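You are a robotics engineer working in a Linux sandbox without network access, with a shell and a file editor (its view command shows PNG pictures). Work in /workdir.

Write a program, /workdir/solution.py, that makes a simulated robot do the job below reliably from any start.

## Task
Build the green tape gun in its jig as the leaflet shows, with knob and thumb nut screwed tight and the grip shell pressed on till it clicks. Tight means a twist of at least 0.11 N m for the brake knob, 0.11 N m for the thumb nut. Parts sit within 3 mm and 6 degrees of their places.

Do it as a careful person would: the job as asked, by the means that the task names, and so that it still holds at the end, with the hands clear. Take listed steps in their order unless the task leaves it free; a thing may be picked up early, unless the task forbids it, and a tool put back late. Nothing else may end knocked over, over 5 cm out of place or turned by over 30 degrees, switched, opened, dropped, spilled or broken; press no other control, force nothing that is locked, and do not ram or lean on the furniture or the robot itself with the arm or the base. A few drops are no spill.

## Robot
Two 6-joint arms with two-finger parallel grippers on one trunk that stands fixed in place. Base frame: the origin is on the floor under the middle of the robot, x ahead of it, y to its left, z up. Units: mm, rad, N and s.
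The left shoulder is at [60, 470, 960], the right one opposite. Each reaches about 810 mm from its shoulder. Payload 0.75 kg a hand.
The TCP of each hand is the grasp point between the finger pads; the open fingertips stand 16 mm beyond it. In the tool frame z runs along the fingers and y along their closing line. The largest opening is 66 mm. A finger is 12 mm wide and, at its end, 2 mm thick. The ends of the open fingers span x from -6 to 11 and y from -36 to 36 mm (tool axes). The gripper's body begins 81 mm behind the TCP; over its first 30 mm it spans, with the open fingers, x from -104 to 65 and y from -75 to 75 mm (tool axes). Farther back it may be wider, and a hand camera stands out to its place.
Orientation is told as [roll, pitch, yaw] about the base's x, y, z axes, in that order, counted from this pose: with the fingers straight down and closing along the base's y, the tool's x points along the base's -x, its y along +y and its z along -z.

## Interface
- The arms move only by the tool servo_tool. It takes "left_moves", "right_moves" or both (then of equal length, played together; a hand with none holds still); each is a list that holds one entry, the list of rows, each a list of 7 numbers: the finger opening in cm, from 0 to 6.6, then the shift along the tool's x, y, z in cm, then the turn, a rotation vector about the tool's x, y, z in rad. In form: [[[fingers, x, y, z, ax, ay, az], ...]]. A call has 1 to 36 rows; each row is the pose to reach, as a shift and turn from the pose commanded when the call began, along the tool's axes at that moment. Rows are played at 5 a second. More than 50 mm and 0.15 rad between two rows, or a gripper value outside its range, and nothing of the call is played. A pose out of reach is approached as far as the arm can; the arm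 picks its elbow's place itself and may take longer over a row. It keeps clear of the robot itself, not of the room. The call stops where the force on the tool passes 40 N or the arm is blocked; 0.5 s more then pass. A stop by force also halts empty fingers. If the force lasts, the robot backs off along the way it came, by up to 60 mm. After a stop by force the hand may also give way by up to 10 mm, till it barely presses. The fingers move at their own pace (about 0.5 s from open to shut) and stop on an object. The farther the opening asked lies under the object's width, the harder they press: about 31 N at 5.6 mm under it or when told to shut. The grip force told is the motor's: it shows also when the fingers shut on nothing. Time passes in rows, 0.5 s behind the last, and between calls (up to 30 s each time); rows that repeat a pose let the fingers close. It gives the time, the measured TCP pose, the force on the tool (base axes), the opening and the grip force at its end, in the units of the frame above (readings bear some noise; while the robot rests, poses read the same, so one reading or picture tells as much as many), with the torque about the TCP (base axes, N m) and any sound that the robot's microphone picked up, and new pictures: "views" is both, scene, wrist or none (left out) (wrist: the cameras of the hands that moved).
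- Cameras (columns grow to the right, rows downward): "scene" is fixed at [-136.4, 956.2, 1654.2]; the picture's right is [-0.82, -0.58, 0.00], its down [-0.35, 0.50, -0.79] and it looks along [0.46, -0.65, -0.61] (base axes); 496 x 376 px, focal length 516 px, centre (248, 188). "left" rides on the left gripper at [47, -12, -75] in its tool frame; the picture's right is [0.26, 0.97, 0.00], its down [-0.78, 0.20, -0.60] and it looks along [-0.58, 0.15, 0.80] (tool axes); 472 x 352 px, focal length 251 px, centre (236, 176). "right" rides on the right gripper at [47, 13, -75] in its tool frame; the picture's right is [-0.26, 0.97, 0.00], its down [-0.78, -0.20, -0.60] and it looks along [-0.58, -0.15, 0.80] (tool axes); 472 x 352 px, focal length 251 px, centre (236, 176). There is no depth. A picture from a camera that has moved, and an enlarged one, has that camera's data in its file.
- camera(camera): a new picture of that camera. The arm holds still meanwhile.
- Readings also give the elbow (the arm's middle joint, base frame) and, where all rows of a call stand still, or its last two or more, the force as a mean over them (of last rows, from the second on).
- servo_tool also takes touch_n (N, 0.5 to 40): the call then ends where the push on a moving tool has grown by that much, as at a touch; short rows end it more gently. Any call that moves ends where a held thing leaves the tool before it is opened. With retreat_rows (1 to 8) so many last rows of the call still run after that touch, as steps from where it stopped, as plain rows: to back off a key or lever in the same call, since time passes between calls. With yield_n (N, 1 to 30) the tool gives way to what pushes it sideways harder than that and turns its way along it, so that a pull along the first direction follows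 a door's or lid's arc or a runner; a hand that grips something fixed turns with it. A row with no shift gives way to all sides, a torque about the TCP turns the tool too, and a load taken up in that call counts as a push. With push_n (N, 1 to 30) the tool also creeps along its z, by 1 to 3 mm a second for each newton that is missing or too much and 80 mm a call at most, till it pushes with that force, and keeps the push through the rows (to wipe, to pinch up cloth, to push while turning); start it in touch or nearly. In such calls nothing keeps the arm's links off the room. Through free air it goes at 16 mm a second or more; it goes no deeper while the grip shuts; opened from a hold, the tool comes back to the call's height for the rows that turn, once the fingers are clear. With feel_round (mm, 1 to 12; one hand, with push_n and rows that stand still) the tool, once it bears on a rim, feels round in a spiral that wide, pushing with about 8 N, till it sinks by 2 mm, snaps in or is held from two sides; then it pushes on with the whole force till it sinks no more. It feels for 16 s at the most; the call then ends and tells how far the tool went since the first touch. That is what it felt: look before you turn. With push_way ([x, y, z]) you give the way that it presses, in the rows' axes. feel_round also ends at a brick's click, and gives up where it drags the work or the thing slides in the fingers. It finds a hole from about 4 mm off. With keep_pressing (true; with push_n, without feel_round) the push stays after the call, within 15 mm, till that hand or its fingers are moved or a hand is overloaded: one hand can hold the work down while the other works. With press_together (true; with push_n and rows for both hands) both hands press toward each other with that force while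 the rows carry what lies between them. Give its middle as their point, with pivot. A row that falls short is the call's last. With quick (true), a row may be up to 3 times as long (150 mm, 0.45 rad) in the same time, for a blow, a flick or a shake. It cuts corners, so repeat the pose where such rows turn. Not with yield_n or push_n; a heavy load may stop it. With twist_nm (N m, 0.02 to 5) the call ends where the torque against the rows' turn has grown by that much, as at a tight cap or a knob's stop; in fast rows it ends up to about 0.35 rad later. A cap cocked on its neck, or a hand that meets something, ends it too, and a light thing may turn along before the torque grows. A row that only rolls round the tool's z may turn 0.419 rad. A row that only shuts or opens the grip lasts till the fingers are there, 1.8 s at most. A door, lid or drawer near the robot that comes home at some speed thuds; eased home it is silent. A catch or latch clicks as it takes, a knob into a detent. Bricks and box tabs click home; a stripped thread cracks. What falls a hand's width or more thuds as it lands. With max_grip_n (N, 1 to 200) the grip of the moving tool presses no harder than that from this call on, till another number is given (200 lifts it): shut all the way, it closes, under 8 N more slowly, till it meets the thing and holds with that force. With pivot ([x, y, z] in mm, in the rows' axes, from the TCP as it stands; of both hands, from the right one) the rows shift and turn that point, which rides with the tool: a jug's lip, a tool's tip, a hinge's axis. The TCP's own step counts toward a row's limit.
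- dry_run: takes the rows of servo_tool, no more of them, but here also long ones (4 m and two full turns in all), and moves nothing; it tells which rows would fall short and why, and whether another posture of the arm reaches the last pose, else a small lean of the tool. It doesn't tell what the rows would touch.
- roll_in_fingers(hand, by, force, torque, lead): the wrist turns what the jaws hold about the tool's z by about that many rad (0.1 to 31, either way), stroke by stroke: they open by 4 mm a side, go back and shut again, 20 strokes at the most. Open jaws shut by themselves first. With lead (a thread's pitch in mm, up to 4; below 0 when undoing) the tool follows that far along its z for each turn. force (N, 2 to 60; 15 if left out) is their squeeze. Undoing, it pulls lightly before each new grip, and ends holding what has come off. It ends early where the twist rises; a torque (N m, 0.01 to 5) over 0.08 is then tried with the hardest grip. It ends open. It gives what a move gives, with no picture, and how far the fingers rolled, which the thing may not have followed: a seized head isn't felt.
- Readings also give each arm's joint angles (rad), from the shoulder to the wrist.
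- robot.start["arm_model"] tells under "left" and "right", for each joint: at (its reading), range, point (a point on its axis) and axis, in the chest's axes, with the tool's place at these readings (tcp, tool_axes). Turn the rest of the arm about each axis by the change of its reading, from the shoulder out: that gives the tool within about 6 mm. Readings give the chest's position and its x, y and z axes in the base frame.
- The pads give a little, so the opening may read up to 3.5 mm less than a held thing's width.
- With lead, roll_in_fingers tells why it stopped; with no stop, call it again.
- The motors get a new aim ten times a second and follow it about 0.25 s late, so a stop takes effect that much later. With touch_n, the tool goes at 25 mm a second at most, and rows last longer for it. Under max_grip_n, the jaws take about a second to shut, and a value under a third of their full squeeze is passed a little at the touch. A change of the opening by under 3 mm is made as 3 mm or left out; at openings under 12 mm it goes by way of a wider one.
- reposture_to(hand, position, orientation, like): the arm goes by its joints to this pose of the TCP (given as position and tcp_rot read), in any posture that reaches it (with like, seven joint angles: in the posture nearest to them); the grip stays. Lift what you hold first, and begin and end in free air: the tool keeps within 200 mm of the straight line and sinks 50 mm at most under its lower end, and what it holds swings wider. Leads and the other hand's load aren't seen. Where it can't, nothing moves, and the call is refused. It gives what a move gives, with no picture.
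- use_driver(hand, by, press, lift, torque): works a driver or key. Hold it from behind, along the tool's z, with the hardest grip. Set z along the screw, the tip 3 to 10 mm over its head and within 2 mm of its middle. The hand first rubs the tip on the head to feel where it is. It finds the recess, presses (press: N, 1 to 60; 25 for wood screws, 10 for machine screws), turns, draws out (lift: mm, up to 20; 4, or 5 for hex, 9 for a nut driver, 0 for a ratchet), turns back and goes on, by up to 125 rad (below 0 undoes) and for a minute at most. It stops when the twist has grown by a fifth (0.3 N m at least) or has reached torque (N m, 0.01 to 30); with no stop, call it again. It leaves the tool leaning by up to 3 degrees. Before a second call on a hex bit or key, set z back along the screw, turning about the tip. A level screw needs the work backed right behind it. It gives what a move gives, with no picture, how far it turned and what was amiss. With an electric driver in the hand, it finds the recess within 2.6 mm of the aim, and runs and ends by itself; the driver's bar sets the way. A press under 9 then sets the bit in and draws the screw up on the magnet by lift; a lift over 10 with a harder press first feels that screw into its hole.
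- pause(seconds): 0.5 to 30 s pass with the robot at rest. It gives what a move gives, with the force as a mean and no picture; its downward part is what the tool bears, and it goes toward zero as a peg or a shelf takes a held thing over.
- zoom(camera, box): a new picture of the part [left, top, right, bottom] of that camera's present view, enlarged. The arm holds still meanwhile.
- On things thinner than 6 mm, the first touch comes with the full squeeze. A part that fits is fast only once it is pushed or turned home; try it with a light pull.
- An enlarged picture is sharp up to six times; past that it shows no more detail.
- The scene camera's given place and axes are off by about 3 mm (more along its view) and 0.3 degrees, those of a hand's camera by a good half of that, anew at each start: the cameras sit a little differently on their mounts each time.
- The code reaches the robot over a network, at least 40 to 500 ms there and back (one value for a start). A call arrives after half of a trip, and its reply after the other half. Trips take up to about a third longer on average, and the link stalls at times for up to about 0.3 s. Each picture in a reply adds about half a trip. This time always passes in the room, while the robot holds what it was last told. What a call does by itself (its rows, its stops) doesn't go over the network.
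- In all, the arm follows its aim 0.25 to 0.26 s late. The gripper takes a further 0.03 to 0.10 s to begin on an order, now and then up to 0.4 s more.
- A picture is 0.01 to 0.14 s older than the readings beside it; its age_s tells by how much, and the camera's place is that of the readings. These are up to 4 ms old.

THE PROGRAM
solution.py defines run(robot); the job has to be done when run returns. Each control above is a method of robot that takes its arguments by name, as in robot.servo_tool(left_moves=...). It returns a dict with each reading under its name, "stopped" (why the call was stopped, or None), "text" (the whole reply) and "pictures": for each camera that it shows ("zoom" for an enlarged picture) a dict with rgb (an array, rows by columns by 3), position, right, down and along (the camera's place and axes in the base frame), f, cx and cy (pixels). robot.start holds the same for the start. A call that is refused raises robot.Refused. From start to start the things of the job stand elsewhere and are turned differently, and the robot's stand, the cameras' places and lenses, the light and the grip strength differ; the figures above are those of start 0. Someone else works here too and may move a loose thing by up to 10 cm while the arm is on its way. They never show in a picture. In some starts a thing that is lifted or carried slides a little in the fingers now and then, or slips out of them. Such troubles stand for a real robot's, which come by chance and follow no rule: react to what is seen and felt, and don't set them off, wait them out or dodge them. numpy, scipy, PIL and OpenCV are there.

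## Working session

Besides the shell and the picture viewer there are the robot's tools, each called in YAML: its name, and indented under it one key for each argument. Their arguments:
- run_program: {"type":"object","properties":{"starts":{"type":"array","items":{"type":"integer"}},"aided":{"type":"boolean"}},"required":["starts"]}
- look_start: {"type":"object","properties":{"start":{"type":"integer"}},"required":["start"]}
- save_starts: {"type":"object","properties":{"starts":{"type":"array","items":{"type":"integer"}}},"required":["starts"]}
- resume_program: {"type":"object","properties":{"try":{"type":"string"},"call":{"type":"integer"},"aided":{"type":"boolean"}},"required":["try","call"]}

Start 0 reads:
clock: 0.0
left_position: [265.7, 115.4, 1084.4]
left_tcp_rot: [0.012, 0.007, -0.002]
left_contact_force: [0.3, -0.6, -0.3]
left_wrist_torque: [-0.04, 0.02, 0.0]
left_grip_width: 66.1
left_finger_force: 0.1
left_joint angles: [1.045, 0.192, 0.0, 1.243, 0.0, 1.723, 1.042]
left_elbow: [117.8, 369.9, 1242.9]
right_position: [421.5, -762.7, 961.6]
right_tcp_rot: [0.016, 0.023, -0.003]
right_contact_force: [0.1, -0.1, 0.4]
right_wrist_torque: [-0.01, 0.02, -0.01]
right_grip_width: 66.1
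right_finger_force: 0.1
right_joint angles: [-0.681, 0.412, 0.0, 1.325, -0.003, 1.433, -0.677]
right_elbow: [195.8, -580.1, 1211.1]
chest position: [-0.0, -0.1, 960.0]
chest axes: [[1.0, 0.0, 0.0], [0.0, 1.0, 0.0], [0.0, 0.0, 1.0]]
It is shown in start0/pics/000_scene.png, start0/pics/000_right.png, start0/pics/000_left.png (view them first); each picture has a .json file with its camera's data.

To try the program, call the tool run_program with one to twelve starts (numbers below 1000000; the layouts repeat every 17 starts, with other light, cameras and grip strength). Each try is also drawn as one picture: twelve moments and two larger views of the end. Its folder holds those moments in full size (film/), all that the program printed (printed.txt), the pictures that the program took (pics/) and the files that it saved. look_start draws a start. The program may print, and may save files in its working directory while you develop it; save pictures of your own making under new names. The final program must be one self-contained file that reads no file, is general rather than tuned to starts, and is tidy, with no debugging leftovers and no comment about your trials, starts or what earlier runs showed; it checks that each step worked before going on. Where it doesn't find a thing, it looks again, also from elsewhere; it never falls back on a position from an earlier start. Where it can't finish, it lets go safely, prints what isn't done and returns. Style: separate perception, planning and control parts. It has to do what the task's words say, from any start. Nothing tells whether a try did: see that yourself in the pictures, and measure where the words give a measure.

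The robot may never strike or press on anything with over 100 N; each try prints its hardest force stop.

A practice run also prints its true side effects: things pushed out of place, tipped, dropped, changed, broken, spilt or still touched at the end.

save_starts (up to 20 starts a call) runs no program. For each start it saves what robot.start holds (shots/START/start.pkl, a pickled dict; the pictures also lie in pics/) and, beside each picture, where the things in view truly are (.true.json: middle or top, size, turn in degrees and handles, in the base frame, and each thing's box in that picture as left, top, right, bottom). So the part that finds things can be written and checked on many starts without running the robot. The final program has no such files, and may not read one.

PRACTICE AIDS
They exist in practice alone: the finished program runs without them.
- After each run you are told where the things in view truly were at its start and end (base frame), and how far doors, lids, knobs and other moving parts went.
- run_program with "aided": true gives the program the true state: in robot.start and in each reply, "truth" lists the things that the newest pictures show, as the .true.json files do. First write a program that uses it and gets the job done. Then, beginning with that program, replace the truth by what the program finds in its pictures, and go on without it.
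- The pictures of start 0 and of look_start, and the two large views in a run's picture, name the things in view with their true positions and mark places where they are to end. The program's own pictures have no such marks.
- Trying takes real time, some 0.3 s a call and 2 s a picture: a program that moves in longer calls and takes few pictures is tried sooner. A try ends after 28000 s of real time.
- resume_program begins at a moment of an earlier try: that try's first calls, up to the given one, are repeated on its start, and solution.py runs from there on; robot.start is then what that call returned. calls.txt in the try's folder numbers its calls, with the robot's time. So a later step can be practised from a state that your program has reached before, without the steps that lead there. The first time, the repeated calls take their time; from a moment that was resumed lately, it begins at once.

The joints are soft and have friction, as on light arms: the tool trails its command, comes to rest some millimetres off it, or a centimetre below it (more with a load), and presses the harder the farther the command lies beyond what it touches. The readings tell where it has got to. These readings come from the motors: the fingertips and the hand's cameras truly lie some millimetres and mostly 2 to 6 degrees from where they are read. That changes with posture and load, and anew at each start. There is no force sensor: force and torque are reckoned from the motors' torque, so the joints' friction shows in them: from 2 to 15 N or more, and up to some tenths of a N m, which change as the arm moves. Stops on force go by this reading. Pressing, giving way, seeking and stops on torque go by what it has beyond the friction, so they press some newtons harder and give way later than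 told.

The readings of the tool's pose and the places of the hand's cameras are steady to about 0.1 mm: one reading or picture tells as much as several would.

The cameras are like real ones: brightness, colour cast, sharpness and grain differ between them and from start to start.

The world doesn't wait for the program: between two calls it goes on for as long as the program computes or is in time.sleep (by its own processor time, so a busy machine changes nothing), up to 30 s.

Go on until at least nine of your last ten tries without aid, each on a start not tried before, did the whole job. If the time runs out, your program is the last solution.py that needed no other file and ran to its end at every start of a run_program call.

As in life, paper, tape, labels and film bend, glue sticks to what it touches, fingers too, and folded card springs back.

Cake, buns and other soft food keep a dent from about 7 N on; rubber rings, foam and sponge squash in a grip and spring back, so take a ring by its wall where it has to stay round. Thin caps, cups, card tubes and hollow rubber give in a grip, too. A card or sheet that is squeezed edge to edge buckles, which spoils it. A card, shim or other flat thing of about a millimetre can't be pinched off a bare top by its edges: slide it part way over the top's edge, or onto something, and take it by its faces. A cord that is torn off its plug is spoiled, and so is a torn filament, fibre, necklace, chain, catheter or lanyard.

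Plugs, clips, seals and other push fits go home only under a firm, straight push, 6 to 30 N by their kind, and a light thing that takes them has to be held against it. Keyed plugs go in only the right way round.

```bash
cd /workdir; ls -laR . | head -50; nproc; free -g; python3 -c "import sys, numpy, scipy, cv2, PIL; print(sys.version, numpy.__version__, scipy.__version__, cv2.__version__, PIL.__version__)"; cat start0/pics/*.json
```

```text
.:
total 16
drwxr-xr-x  4 agent agent 4096 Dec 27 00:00 .
drwxr-xr-x 22 root  root  4096 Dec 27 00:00 ..
drwxr-xr-x  2 agent agent 4096 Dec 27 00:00 pics
drwxr-xr-x  3 agent agent 4096 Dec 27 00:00 start0

./pics:
total 8
drwxr-xr-x 2 agent agent 4096 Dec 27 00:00 .
drwxr-xr-x 4 agent agent 4096 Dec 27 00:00 ..

./start0:
total 12
drwxr-xr-x 3 agent agent 4096 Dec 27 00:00 .
drwxr-xr-x 4 agent agent 4096 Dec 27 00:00 ..
drwxr-xr-x 2 agent agent 4096 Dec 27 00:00 pics

./start0/pics:
total 752
drwxr-xr-x 2 agent agent   4096 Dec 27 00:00 .
drwxr-xr-x 3 agent agent   4096 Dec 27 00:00 ..
-rw-r--r-- 1 agent agent    196 Jan  1  1970 000_left.json
-rw-r--r-- 1 agent agent 202835 Jan  1  1970 000_left.png
-rw-r--r-- 1 agent agent    196 Jan  1  1970 000_right.json
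-rw-r--r-- 1 agent agent 213146 Jan  1  1970 000_right.png
-rw-r--r-- 1 agent agent    197 Jan  1  1970 000_scene.json
-rw-r--r-- 1 agent agent 325798 Jan  1  1970 000_scene.png
2
               total        used        free      shared  buff/cache   available
Mem:               3           0           3           0           0           3
Swap:              0           0           0
3.13.15 (main, Aug  5 2026, 12:25:43) [GCC 15.3.0] 2.3.5 1.16.1 4.12.0 12.3.0
{"position": [217.7, 102.3, 1158.7], "right": [-0.2536, 0.9672, 0.0133], "down": [0.7807, 0.1965, 0.5931], "along": [0.5711, 0.1608, -0.8049], "f": 250.8, "cx": 236.0, "cy": 176.0, "age_s": 0.111}{"position": [376.3, -750.9, 1038.2], "right": [0.2586, 0.966, 0.0083], "down": [0.7891, -0.2162, 0.575], "along": [0.5572, -0.1422, -0.8181], "f": 250.8, "cx": 236.0, "cy": 176.0, "age_s": 0.119}{"position": [-136.4, 956.2, 1654.2], "right": [-0.8173, -0.5762, 0.0], "down": [-0.3503, 0.4969, -0.7939], "along": [0.4574, -0.6489, -0.608], "f": 516.5, "cx": 248.0, "cy": 188.0, "age_s": 0.122}
```

View /workdir/start0/pics/000_scene.png

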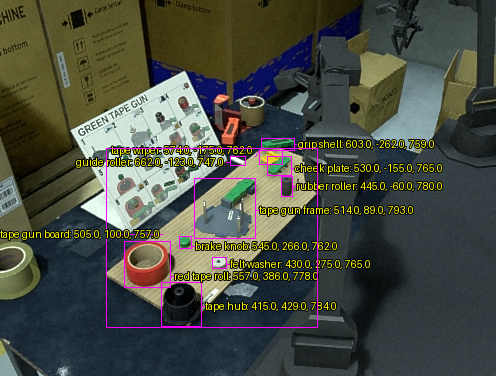

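View /workdir/start0/pics/000_right.png

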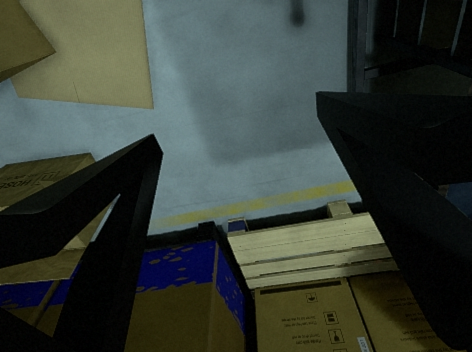

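View /workdir/start0/pics/000_left.png

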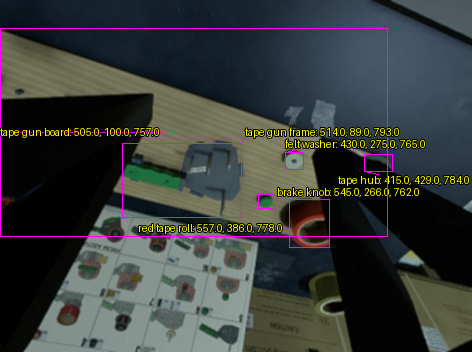

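save_starts:
  starts: [0,1,2,3,4,5,6,7,8,9,10,11,12,13,14,15,16]

```text
shots/0: start.pkl, pics/000_scene.true.json, pics/000_right.true.json, pics/000_left.true.json
shots/1: start.pkl, pics/000_scene.true.json, pics/000_right.true.json, pics/000_left.true.json
shots/2: start.pkl, pics/000_scene.true.json, pics/000_right.true.json, pics/000_left.true.json
shots/3: start.pkl, pics/000_scene.true.json, pics/000_right.true.json, pics/000_left.true.json
shots/4: start.pkl, pics/000_scene.true.json, pics/000_right.true.json, pics/000_left.true.json
shots/5: start.pkl, pics/000_scene.true.json, pics/000_right.true.json, pics/000_left.true.json
shots/6: start.pkl, pics/000_scene.true.json, pics/000_right.true.json, pics/000_left.true.json
shots/7: start.pkl, pics/000_scene.true.json, pics/000_right.true.json, pics/000_left.true.json
shots/8: start.pkl, pics/000_scene.true.json, pics/000_right.true.json, pics/000_left.true.json
shots/9: start.pkl, pics/000_scene.true.json, pics/000_right.true.json, pics/000_left.true.json
shots/10: start.pkl, pics/000_scene.true.json, pics/000_right.true.json, pics/000_left.true.json
shots/11: start.pkl, pics/000_scene.true.json, pics/000_right.true.json, pics/000_left.true.json
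shots/12: start.pkl, pics/000_scene.true.json, pics/000_right.true.json, pics/000_left.true.json
shots/13: start.pkl, pics/000_scene.true.json, pics/000_right.true.json, pics/000_left.true.json
shots/14: start.pkl, pics/000_scene.true.json, pics/000_right.true.json, pics/000_left.true.json
shots/15: start.pkl, pics/000_scene.true.json, pics/000_right.true.json, pics/000_left.true.json
shots/16: start.pkl, pics/000_scene.true.json, pics/000_right.true.json, pics/000_left.true.json
```

```bash
cd /workdir; cat > solution.py <<'EOF'
import numpy as np, pickle
from PIL import Image
def run(robot):
    s = robot.start
    for k,v in s.items():
        if k!='pictures': print(k, v)
    for b in ([60,60,240,230],[70,90,150,170],[130,70,210,150],[85,150,165,230],[150,120,230,200],[180,170,270,250],[225,130,305,200],[110,230,230,330]):
        r = robot.zoom(camera='scene', box=b)
        print(r['text'])
        print({k:(v if k!='rgb' else v.shape) for k,v in r['pictures']['zoom'].items()})
EOF
```

```text
(no output)
```

run_program:
  starts: [0]
  aided: true

```text
start 0: the program ran to its end; ended at 2 s after 8 calls; force stops 0; side effects: none; picture: runs/002_start0/film.png
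truly, at the start (base frame, mm): felt washer middle [430.0, 275.0, 765.0], turned -90.0 degrees; tape hub middle [415.0, 429.0, 784.0], turned 94.0 degrees; red tape roll middle [557.0, 386.0, 778.0], turned -114.0 degrees; rubber roller middle [445.0, -60.0, 780.0], turned -90.0 degrees; guide roller middle [662.0, -123.0, 747.0], turned -94.0 degrees; tape wiper middle [574.0, -175.0, 762.0], turned -103.0 degrees; cheek plate middle [530.0, -155.0, 765.0], turned -91.0 degrees; brake knob middle [545.0, 266.0, 762.0], turned -7.0 degrees; grip shell middle [603.0, -262.0, 759.0], turned -112.0 degrees; tape gun board middle [505.0, 100.0, 757.0], turned -90.0 degrees; tape gun frame middle [514.0, 89.0, 793.0], turned -90.0 degrees
truly, at the end (base frame, mm): felt washer middle [430.0, 275.0, 765.0], turned -90.0 degrees; tape hub middle [415.0, 429.0, 784.0], turned 94.0 degrees; red tape roll middle [557.0, 386.0, 778.0], turned -114.0 degrees; rubber roller middle [445.0, -60.0, 780.0], turned -90.0 degrees; guide roller middle [662.0, -123.0, 747.0], turned -94.0 degrees; tape wiper middle [574.0, -175.0, 762.0], turned -103.0 degrees; cheek plate middle [530.0, -155.0, 765.0], turned -91.0 degrees; brake knob middle [545.0, 266.0, 762.0], turned -7.0 degrees; grip shell middle [603.0, -262.0, 759.0], turned -112.0 degrees; tape gun board middle [505.0, 100.0, 757.0], turned -90.0 degrees; tape gun frame middle [514.0, 89.0, 793.0], turned -90.0 degrees
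97, 0.0027, 0.0227], [0.0031, 0.9999, 0.0155], [-0.0227, 0.0155, -0.9996]]}}
2.21 times; it has an f, cx and cy of its own
{'position': array([-136.4,  956.2, 1654.2]), 'right': array([-0.8173, -0.5762,  0.    ]), 'down': array([-0.3503,  0.4969, -0.7939]), 'along': array([ 0.4574, -0.6489, -0.608 ]), 'f': 1142.4, 'cx': 464.8, 'cy': 283.1, 'age_s': 0.132, 'rgb': (376, 496, 3)}
4.70 times; it has an f, cx and cy of its own
{'position': array([-136.4,  956.2, 1654.2]), 'right': array([-0.8173, -0.5762,  0.    ]), 'down': array([-0.3503,  0.4969, -0.7939]), 'along': array([ 0.4574, -0.6489, -0.608 ]), 'f': 2427.7, 'cx': 896.6, 'cy': 460.6, 'age_s': 0.116, 'rgb': (376, 496, 3)}
4.70 times; it has an f, cx and cy of its own
{'position': array([-136.4,  956.2, 1654.2]), 'right': array([-0.8173, -0.5762,  0.    ]), 'down': array([-0.3503,  0.4969, -0.7939]), 'along': array([ 0.4574, -0.6489, -0.608 ]), 'f': 2427.7, 'cx': 614.6, 'cy': 554.6, 'age_s': 0.134, 'rgb': (376, 496, 3)}
4.70 times; it has an f, cx and cy of its own
{'position': array([-136.4,  956.2, 1654.2]), 'right': array([-0.8173, -0.5762,  0.    ]), 'down': array([-0.3503,  0.4969, -0.7939]), 'along': array([ 0.4574, -0.6489, -0.608 ]), 'f': 2427.7, 'cx': 826.1, 'cy': 178.6, 'age_s': 0.118, 'rgb': (376, 496, 3)}
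4.70 times; it has an f, cx and cy of its own
{'position': array([-136.4,  956.2, 1654.2]), 'right': array([-0.8173, -0.5762,  0.    ]), 'down': array([-0.3503,  0.4969, -0.7939]), 'along': array([ 0.4574, -0.6489, -0.608 ]), 'f': 2427.7, 'cx': 520.6, 'cy': 319.6, 'age_s': 0.112, 'rgb': (376, 496, 3)}
4.70 times; it has an f, cx and cy of its own
{'position': array([-136.4,  956.2, 1654.2]), 'right': array([-0.8173, -0.5762,  0.    ]), 'down': array([-0.3503,  0.4969, -0.7939]), 'along': array([ 0.4574, -0.6489, -0.608 ]), 'f': 2427.7, 'cx': 356.1, 'cy': 84.6, 'age_s': 0.129, 'rgb': (376, 496, 3)}
5.37 times; it has an f, cx and cy of its own
{'position': array([-136.4,  956.2, 1654.2]), 'right': array([-0.8173, -0.5762,  0.    ]), 'down': array([-0.3503,  0.4969, -0.7939]), 'along': array([ 0.4574, -0.6489, -0.608 ]), 'f': 2774.5, 'cx': 156.7, 'cy': 311.5, 'age_s': 0.113, 'rgb': (376, 496, 3)}
3.76 times; it has an f, cx and cy of its own
{'position': array([-136.4,  956.2, 1654.2]), 'right': array([-0.8173, -0.5762,  0.    ]), 'down': array([-0.3503,  0.4969, -0.7939]), 'along': array([ 0.4574, -0.6489, -0.608 ]), 'f': 1942.1, 'cx': 541.3, 'cy': -157.9, 'age_s': 0.13, 'rgb': (376, 496, 3)}
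```

```bash
cd /workdir; ls -R runs/002_start0; cat runs/002_start0/printed.txt | head -40; cat runs/002_start0/calls.txt; cat shots/0/pics/000_scene.true.json
```

```text
runs/002_start0:
calls.txt
film
film.png
pics
printed.txt
solution.py

runs/002_start0/film:
00_0s.png
01_0s.png
02_0s.png
03_0s.png
04_0s.png
05_0s.png
06_2s.png
07_2s.png
08_2s.png
09_2s.png
10_2s.png
11_2s.png

runs/002_start0/pics:
000_left.json
000_left.png
000_right.json
000_right.png
000_scene.json
000_scene.png
001_zoom.json
001_zoom.png
002_zoom.json
002_zoom.png
003_zoom.json
003_zoom.png
004_zoom.json
004_zoom.png
005_zoom.json
005_zoom.png
006_zoom.json
006_zoom.png
007_zoom.json
007_zoom.png
008_zoom.json
008_zoom.png
stopped None
text clock: 0.0
left_position: [265.7, 115.4, 1084.4]
left_tcp_rot: [0.012, 0.007, -0.002]
left_contact_force: [0.3, -0.6, -0.3]
left_wrist_torque: [-0.04, 0.02, 0.0]
left_grip_width: 66.1
left_finger_force: 0.1
left_joint angles: [1.045, 0.192, 0.0, 1.243, 0.0, 1.723, 1.042]
left_elbow: [117.8, 369.9, 1242.9]
right_position: [421.5, -762.7, 961.6]
right_tcp_rot: [0.016, 0.023, -0.003]
right_contact_force: [0.1, -0.1, 0.4]
right_wrist_torque: [-0.01, 0.02, -0.01]
right_grip_width: 66.1
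right_finger_force: 0.1
right_joint angles: [-0.681, 0.412, 0.0, 1.325, -0.003, 1.433, -0.677]
right_elbow: [195.8, -580.1, 1211.1]
chest position: [-0.0, -0.1, 960.0]
chest axes: [[1.0, 0.0, 0.0], [0.0, 1.0, 0.0], [0.0, 0.0, 1.0]]
clock 0.0
left_position [265.7, 115.4, 1084.4]
left_tcp_rot [0.012, 0.007, -0.002]
left_contact_force [0.3, -0.6, -0.3]
left_wrist_torque [-0.04, 0.02, 0.0]
left_grip_width 66.1
left_finger_force 0.1
left_joint angles [1.045, 0.192, 0.0, 1.243, 0.0, 1.723, 1.042]
left_elbow [117.8, 369.9, 1242.9]
right_position [421.5, -762.7, 961.6]
right_tcp_rot [0.016, 0.023, -0.003]
right_contact_force [0.1, -0.1, 0.4]
right_wrist_torque [-0.01, 0.02, -0.01]
right_grip_width 66.1
right_finger_force 0.1
right_joint angles [-0.681, 0.412, 0.0, 1.325, -0.003, 1.433, -0.677]
right_elbow [195.8, -580.1, 1211.1]
chest position [-0.0, -0.1, 960.0]
chest axes [[1.0, 0.0, 0.0], [0.0, 1.0, 0.0], [0.0, 0.0, 1.0]]
truth [{'name': 'felt washer', 'centre': [430.0, 275.0, 765.0], 'size': [34.0, 34.0, 4.0], 'yaw': -90.0, 'tilt': 0, 'foot_top_z': [763.0, 767.0]}, {'name': 'tape hub', 'centre': [415.0, 429.0, 784.0], 'size': [88.0, 88.0, 61.0], 'yaw': 94.0, 'tilt': 0, 'foot_top_z': [754.0, 815.0]}, {'name': 'red tape roll', 'centre': [557.0, 386.0, 778.0], 'size': [102.0, 102.0, 48.0], 'yaw': -114.0, 'tilt': 0, 'foot_top_z': [754.0, 802.0]}, {'name': 'rubber roller', 'centre': [445.0, -60.0, 780.0], 'size': [30.0, 30.0, 52.0], 'yaw': -90.0, 'tilt': 0, 'foot_top_z': [754.0, 805.0]}, {'name': 'guide roller', 'centre': [662.0, -123.0, 747.0], 'size': [14.0, 14.0, 52.0], 'yaw': -94.0, 'tilt': 90, 'foot_top_z': [739.0, 755.0]}, {'name': 'tape wiper', 'centre': [574.0, -175.0, 762.0], 'size': [51.0, 14.0, 52.0], 'yaw': -103.0, 'tilt': 88, 'foot_top_z': [754.0, 770.0]}, {'name': 'cheek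 plate', 'centre': [530.0, -155.0, 765.0], 'size': [98.0, 28.0, 7.0], 'yaw': -91.0, 'tilt': 0, 'foot_top_z': [762.0, 769.0]}, {'name': 'brake knob', 'centre': [545.0, 266.0, 762.0], 'size': [30.0, 30.0, 16.0], 'yaw': -7.0, 'tilt': 0, 'foot_top_z': [754.0, 770.0]}, {'name': 'grip shell', 'centre': [603.0, -262.0, 759.0], 'size': [112.0, 33.0, 15.0], 'yaw': -112.0, 'tilt': 12, 'foot_top_z': [740.0, 778.0]}, {'name': 'tape gun board', 'centre': [505.0, 100.0, 757.0], 'size': [700.0, 260.0, 35.0], 'yaw': -90.0, 'tilt': 0, 'foot_top_z': [740.0, 775.0]}, {'name': 'tape gun frame', 'centre': [514.0, 89.0, 793.0], 'size': [236.0, 138.0, 78.0], 'yaw': -90.0, 'tilt': 0, 'foot_top_z': [754.0, 832.0]}]
1 0.1 s zoom
2 0.4 s zoom
3 0.6 s zoom
4 0.9 s zoom
5 1.1 s zoom
6 1.4 s zoom
7 1.6 s zoom
8 1.9 s zoom
{"time_s": 0.0, "things": [{"name": "felt washer", "centre": [430.0, 275.0, 765.0], "size": [34.0, 34.0, 4.0], "yaw": -90.0, "tilt": 0, "foot_top_z": [763.0, 767.0], "box": [212, 257, 226, 268]}, {"name": "tape hub", "centre": [415.0, 429.0, 784.0], "size": [88.0, 88.0, 61.0], "yaw": 94.0, "tilt": 0, "foot_top_z": [754.0, 815.0], "box": [161, 282, 201, 326]}, {"name": "red tape roll", "centre": [557.0, 386.0, 778.0], "size": [102.0, 102.0, 48.0], "yaw": -114.0, "tilt": 0, "foot_top_z": [754.0, 802.0], "box": [124, 241, 170, 287]}, {"name": "rubber roller", "centre": [445.0, -60.0, 780.0], "size": [30.0, 30.0, 52.0], "yaw": -90.0, "tilt": 0, "foot_top_z": [754.0, 805.0], "box": [281, 176, 292, 196]}, {"name": "guide roller", "centre": [662.0, -123.0, 747.0], "size": [14.0, 14.0, 52.0], "yaw": -94.0, "tilt": 90, "foot_top_z": [739.0, 755.0], "box": [230, 156, 245, 165]}, {"name": "tape wiper", "centre": [574.0, -175.0, 762.0], "size": [51.0, 14.0, 52.0], "yaw": -103.0, "tilt": 88, "foot_top_z":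 [754.0, 770.0], "box": [259, 150, 282, 164]}, {"name": "cheek plate", "centre": [530.0, -155.0, 765.0], "size": [98.0, 28.0, 7.0], "yaw": -91.0, "tilt": 0, "foot_top_z": [762.0, 769.0], "box": [267, 156, 291, 175]}, {"name": "brake knob", "centre": [545.0, 266.0, 762.0], "size": [30.0, 30.0, 16.0], "yaw": -7.0, "tilt": 0, "foot_top_z": [754.0, 770.0], "box": [179, 236, 191, 248]}, {"name": "grip shell", "centre": [603.0, -262.0, 759.0], "size": [112.0, 33.0, 15.0], "yaw": -112.0, "tilt": 12, "foot_top_z": [740.0, 778.0], "box": [261, 138, 294, 150]}, {"name": "tape gun board", "centre": [505.0, 100.0, 757.0], "size": [700.0, 260.0, 35.0], "yaw": -90.0, "tilt": 0, "foot_top_z": [740.0, 775.0], "box": [106, 148, 317, 327]}, {"name": "tape gun frame", "centre": [514.0, 89.0, 793.0], "size": [236.0, 138.0, 78.0], "yaw": -90.0, "tilt": 0, "foot_top_z": [754.0, 832.0], "box": [194, 178, 255, 238]}]}
```

View /workdir/runs/002_start0/film.png

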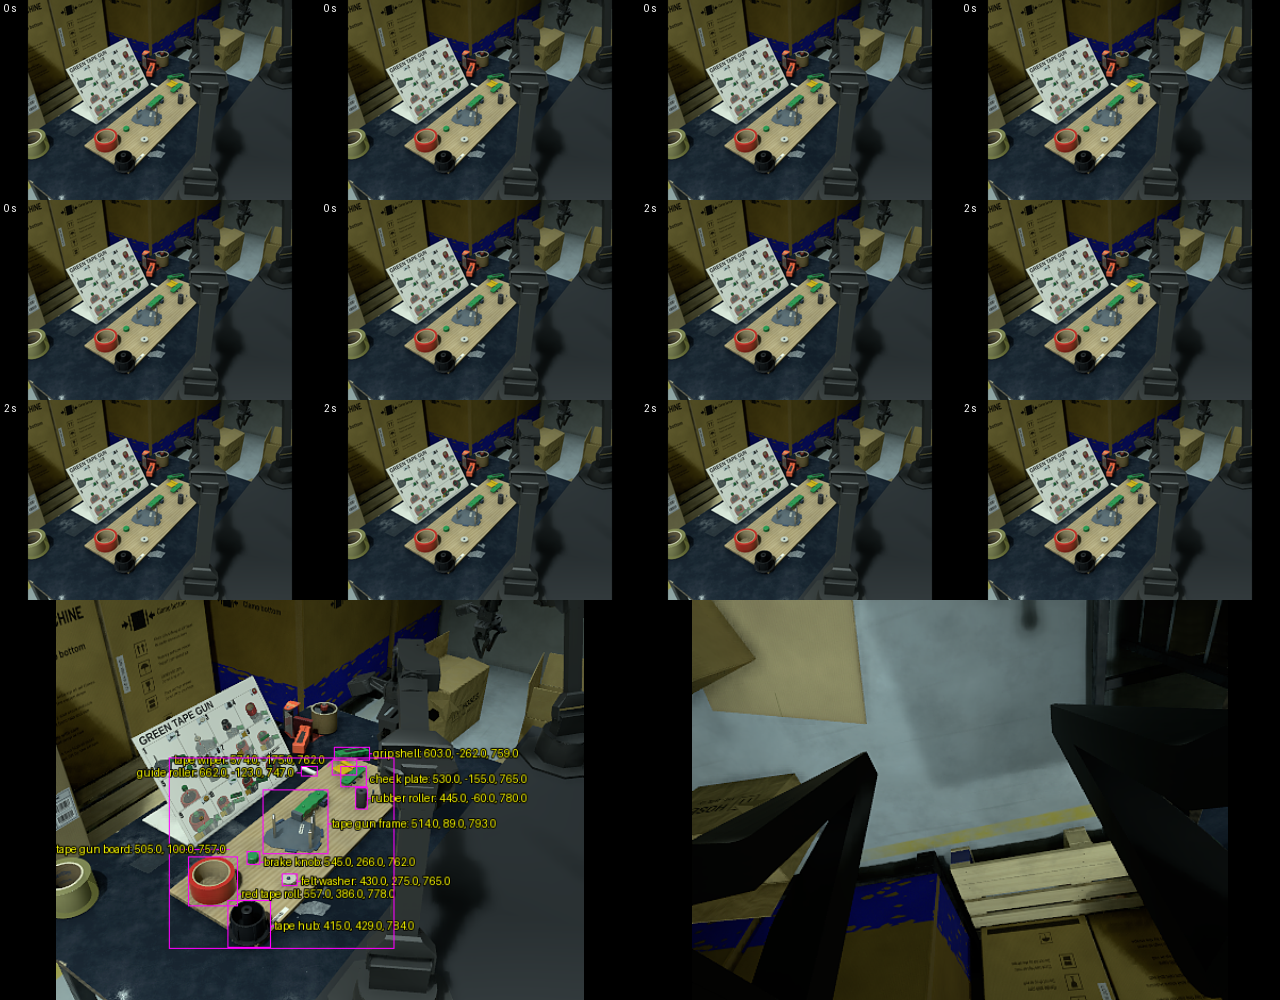

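```bash
cd /workdir; mkdir -p tmp; cat > mont.py <<'EOF'
import sys
from PIL import Image, ImageDraw
def mont(files, out, cols=2, scale=1.0, label=True):
    ims=[Image.open(f).convert('RGB') if isinstance(f,str) else f for f in files]
    w=max(i.width for i in ims); h=max(i.height for i in ims)
    w=int(w*scale); h=int(h*scale)
    rows=(len(ims)+cols-1)//cols
    M=Image.new('RGB',(w*cols,h*rows))
    for k,i in enumerate(ims):
        i=i.resize((int(i.width*scale),int(i.height*scale)),Image.LANCZOS)
        if label and isinstance(files[k],str):
            ImageDraw.Draw(i).text((3,3),'/'.join(files[k].split('/')[-3::2])[-34:],fill=(255,255,0))
        M.paste(i,((k%cols)*w,(k//cols)*h))
    M.save(out)
if __name__=='__main__':
    mont(sys.argv[4:],sys.argv[1],int(sys.argv[2]),float(sys.argv[3]))
EOF
python3 mont.py tmp/a.png 2 1.5 runs/002_start0/pics/00[1-4]_zoom.png; python3 mont.py tmp/b.png 2 1.5 runs/002_start0/pics/00[5-8]_zoom.png
```

```text
(no output)
```

View /workdir/tmp/a.png

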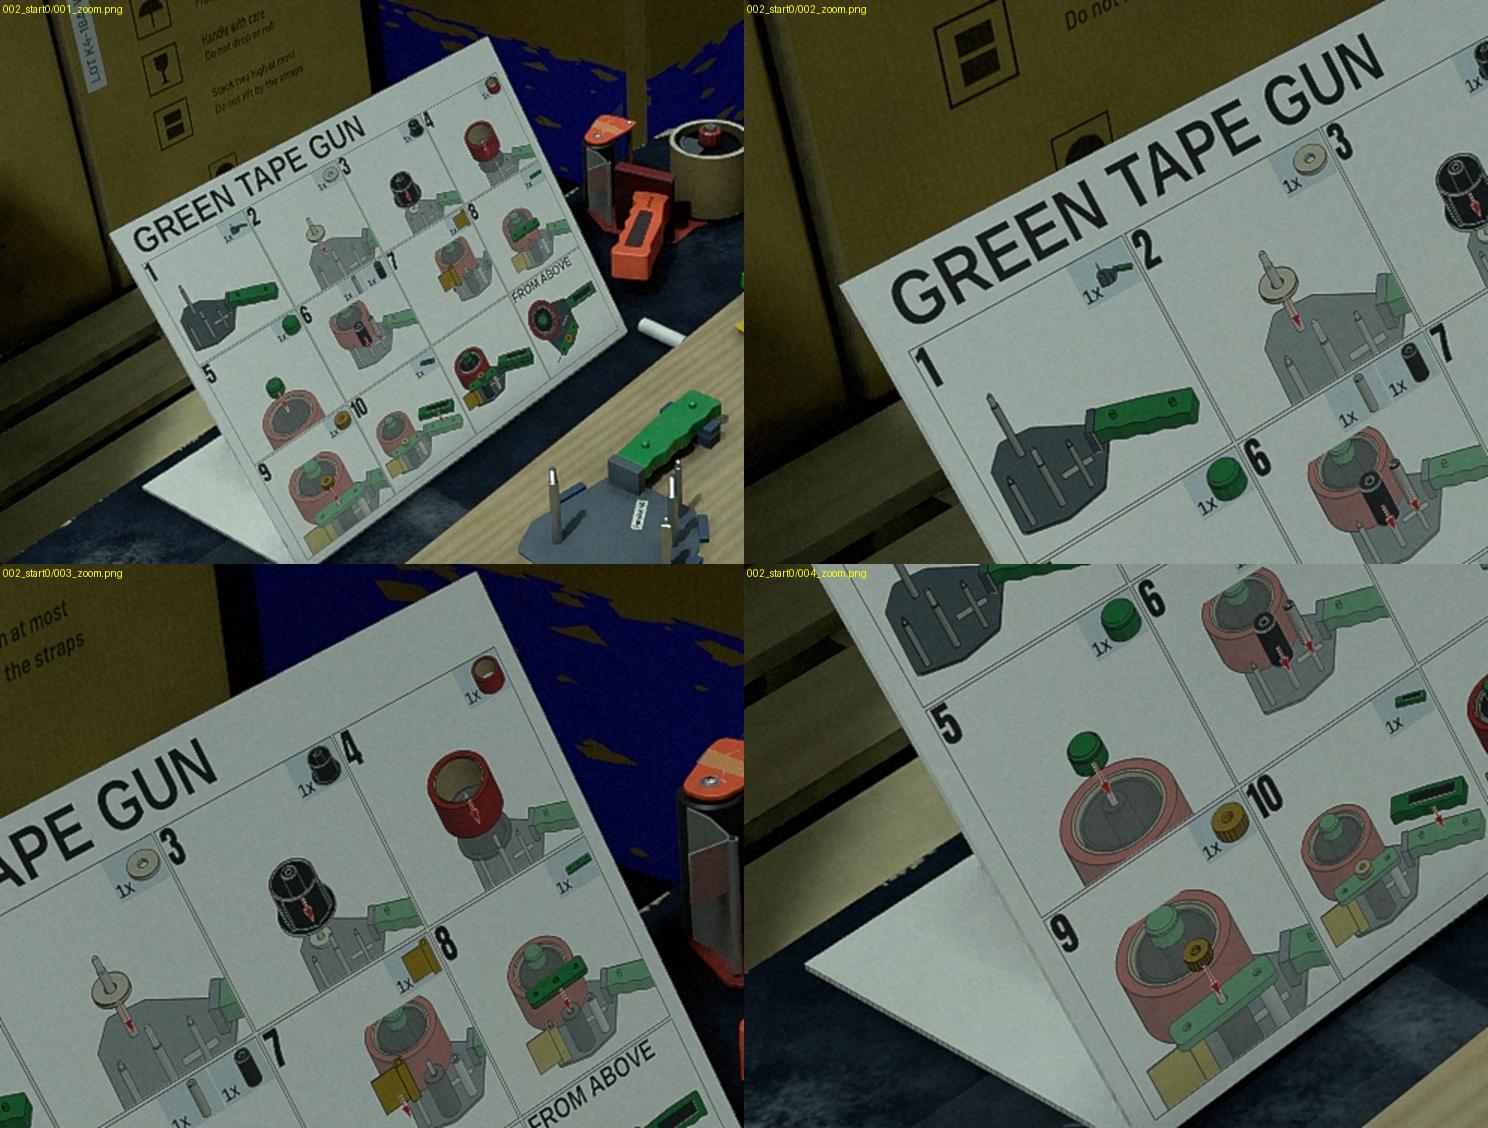

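View /workdir/tmp/b.png

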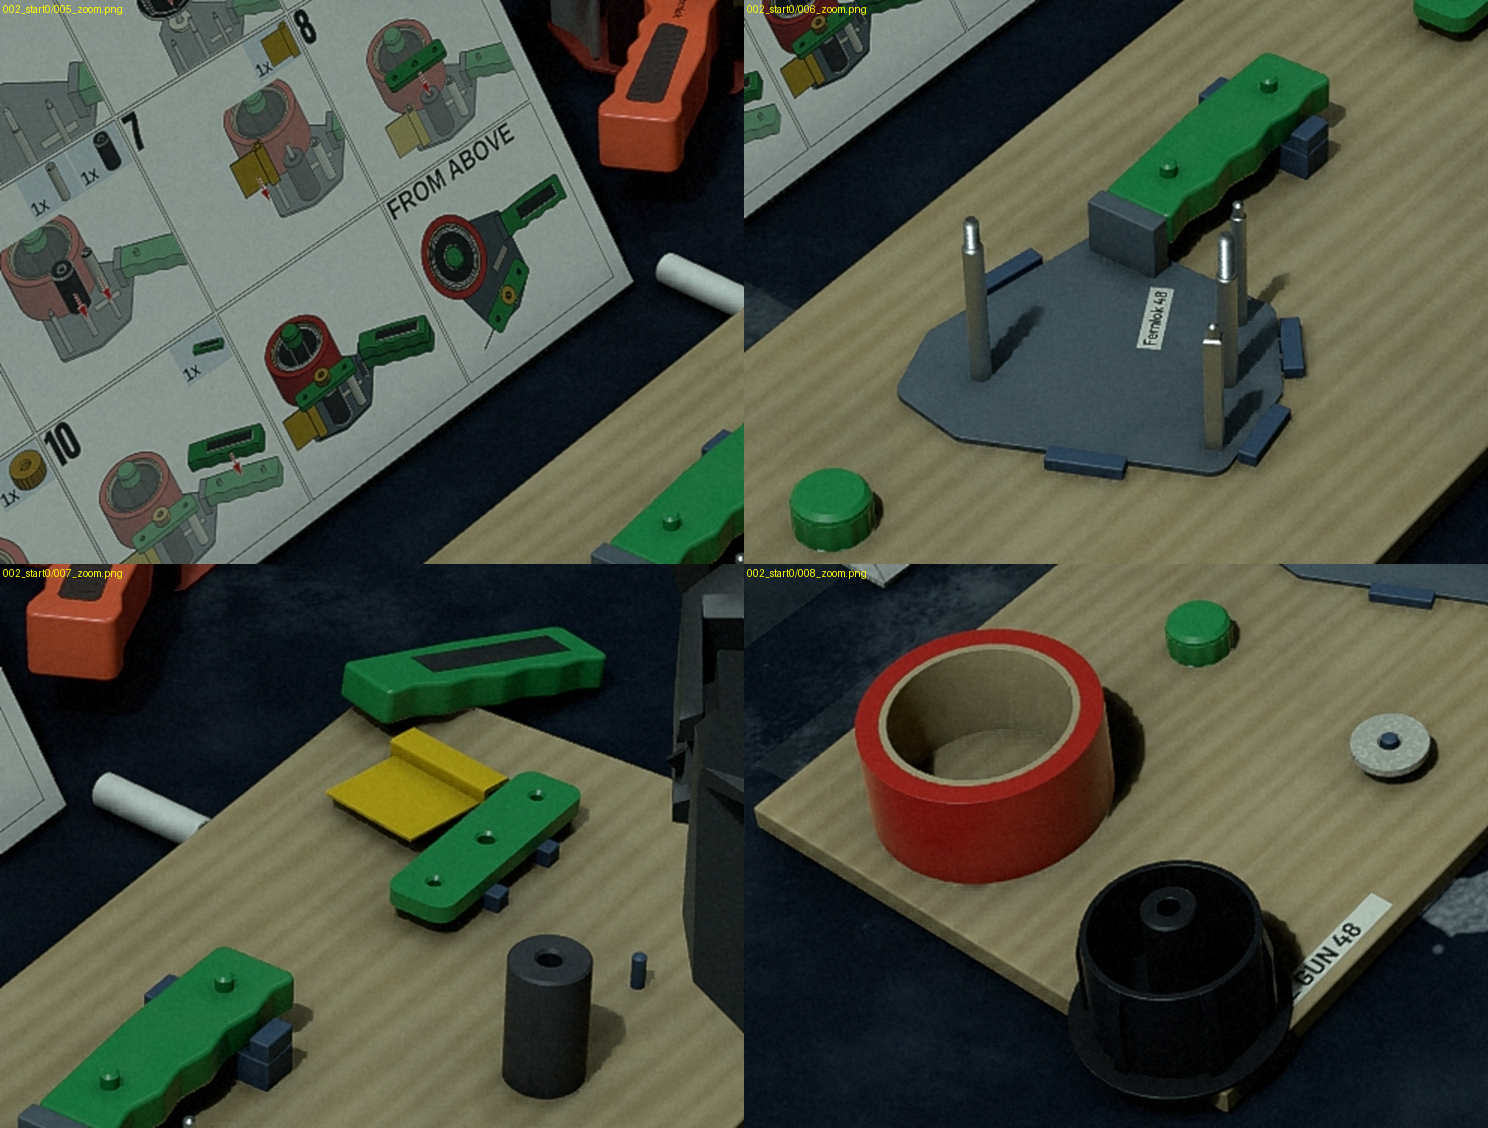

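```bash
cd /workdir; python3 - <<'EOF'
import pickle, json, glob
from PIL import Image
from mont import mont
ims=[]
for s in range(17):
    d=pickle.load(open(f'shots/{s}/start.pkl','rb'))
    ims.append(Image.fromarray(d['pictures']['scene']['rgb']))
    th={}
    for f in glob.glob(f'shots/{s}/pics/*.true.json'):
        for t in json.load(open(f))['things']: th[t['name']]=t
    print('START',s,'L',d['left_position'],'R',d['right_position'],'chest',d['chest position'], 'cam',d['pictures']['scene']['position'])
    for n,t in sorted(th.items()): print('   ',n,[int(x) for x in t['centre']],int(t['yaw']),t['tilt'],t['foot_top_z'])
mont(ims[:9],'tmp/a.png',3,1.0); mont(ims[9:],'tmp/b.png',3,1.0)
print(d['arm_model'])
EOF
```

```text
START 0 L [265.7, 115.4, 1084.4] R [421.5, -762.7, 961.6] chest [-0.0, -0.1, 960.0] cam [-136.4  956.2 1654.2]
    brake knob [545, 266, 762] -7 0 [754.0, 770.0]
    cheek plate [530, -155, 765] -91 0 [762.0, 769.0]
    felt washer [430, 275, 765] -90 0 [763.0, 767.0]
    grip shell [603, -262, 759] -112 12 [740.0, 778.0]
    guide roller [662, -123, 747] -94 90 [739.0, 755.0]
    red tape roll [557, 386, 778] -114 0 [754.0, 802.0]
    rubber roller [445, -60, 780] -90 0 [754.0, 805.0]
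    tape gun board [505, 100, 757] -90 0 [740.0, 775.0]
    tape gun frame [514, 89, 793] -90 0 [754.0, 832.0]
    tape hub [415, 429, 784] 94 0 [754.0, 815.0]
    tape wiper [574, -175, 762] -103 88 [754.0, 770.0]
START 1 L [278.0, 79.4, 1058.6] R [319.5, -149.9, 1043.4] chest [-0.0, 0.1, 960.0] cam [ 246.6 -746.2 1466. ]
    brake knob [575, 109, 762] -15 0 [754.0, 770.0]
    cheek plate [580, -305, 765] -90 0 [762.0, 769.0]
    felt washer [480, 125, 765] -90 0 [763.0, 767.0]
    grip shell [692, -360, 759] 102 25 [740.0, 778.0]
    guide roller [557, -212, 780] -115 0 [754.0, 805.0]
    red tape roll [692, 273, 774] -171 12 [738.0, 810.0]
    rubber roller [492, -235, 780] -96 0 [754.0, 805.0]
    tape gun board [555, -50, 757] -90 0 [740.0, 775.0]
    tape gun frame [564, -61, 793] -90 0 [754.0, 832.0]
    tape hub [379, 100, 770] -76 0 [740.0, 801.0]
    tape wiper [528, -381, 759] -111 90 [748.0, 770.0]
    thumb nut [393, -13, 746] -29 180 [740.0, 752.0]
START 2 L [372.4, 188.0, 1011.4] R [275.9, -84.3, 1054.6] chest [0.0, 0.1, 960.0] cam [  25.7 -950.1 1668.6]
    brake knob [590, 225, 762] -121 0 [754.0, 770.0]
    cheek plate [530, -255, 765] -90 0 [762.0, 769.0]
    felt washer [430, 175, 765] -90 0 [763.0, 767.0]
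    grip shell [600, -255, 761] -90 0 [754.0, 769.0]
    guide roller [442, -192, 780] -17 0 [754.0, 805.0]
    red tape roll [587, 321, 778] 81 0 [754.0, 802.0]
    rubber roller [487, -164, 780] -117 0 [754.0, 805.0]
    tape gun board [505, 0, 757] -90 0 [740.0, 775.0]
    tape gun frame [514, -11, 793] -90 0 [754.0, 832.0]
    tape hub [337, 214, 778] 95 11 [739.0, 817.0]
    tape wiper [533, -386, 745] -5 90 [734.0, 756.0]
    thumb nut [399, 14, 760] 11 0 [754.0, 766.0]
START 3 L [322.1, 144.9, 1031.1] R [336.0, -107.7, 1041.3] chest [-0.1, 0.2, 960.0] cam [-294.1 -854.5 2164.9]
    brake knob [578, 163, 762] 23 0 [754.0, 770.0]
    cheek plate [530, -255, 765] -90 0 [762.0, 769.0]
    felt washer [430, 175, 765] -90 0 [763.0, 767.0]
    grip shell [614, -294, 761] -61 0 [754.0, 769.0]
    guide roller [445, -225, 780] -90 0 [754.0, 805.0]
    red tape roll [582, 359, 776] 92 15 [739.0, 813.0]
    rubber roller [547, -170, 780] 154 0 [754.0, 805.0]
    tape gun board [505, 0, 757] -90 0 [740.0, 775.0]
    tape gun frame [514, -11, 793] -90 0 [754.0, 832.0]
    tape hub [413, 371, 780] 37 14 [736.0, 824.0]
    tape wiper [479, -355, 757] -37 110 [740.0, 775.0]
    thumb nut [388, 37, 760] 159 0 [754.0, 766.0]
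START 4 L [329.0, 127.5, 1013.5] R [312.7, -164.7, 1098.0] chest [-0.0, 0.1, 959.8] cam [ 225.8 -755.3 1428.7]
    brake knob [675, -151, 762] -77 0 [754.0, 770.0]
    cheek plate [580, -305, 765] -90 0 [762.0, 769.0]
    felt washer [480, 125, 765] -90 0 [763.0, 767.0]
    grip shell [670, -336, 761] -34 0 [754.0, 769.0]
    guide roller [495, -275, 780] -90 0 [754.0, 805.0]
    red tape roll [648, 323, 774] 70 12 [737.0, 810.0]
    rubber roller [526, -216, 780] 28 0 [754.0, 805.0]
    tape gun board [555, -50, 757] -90 0 [740.0, 775.0]
    tape gun frame [564, -61, 793] -90 0 [754.0, 832.0]
    tape hub [480, 227, 784] 44 0 [754.0, 815.0]
    tape wiper [581, -407, 756] 176 61 [734.0, 779.0]
    thumb nut [440, -15, 760] 50 0 [754.0, 766.0]
START 5 L [349.3, 230.1, 1081.8] R [361.8, -667.9, 964.3] chest [-0.1, 0.0, 960.0] cam [ 303.   731.6 1520. ]
    brake knob [619, 234, 762] 17 0 [754.0, 770.0]
    cheek plate [530, -205, 765] -90 0 [762.0, 769.0]
    felt washer [430, 225, 765] -90 0 [763.0, 767.0]
    grip shell [646, -242, 757] -84 26 [740.0, 774.0]
    guide roller [519, -111, 780] -34 0 [754.0, 805.0]Traceback (most recent call last):
  File "<stdin>", line 12, in <module>
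KeyError: 'yaw'
```

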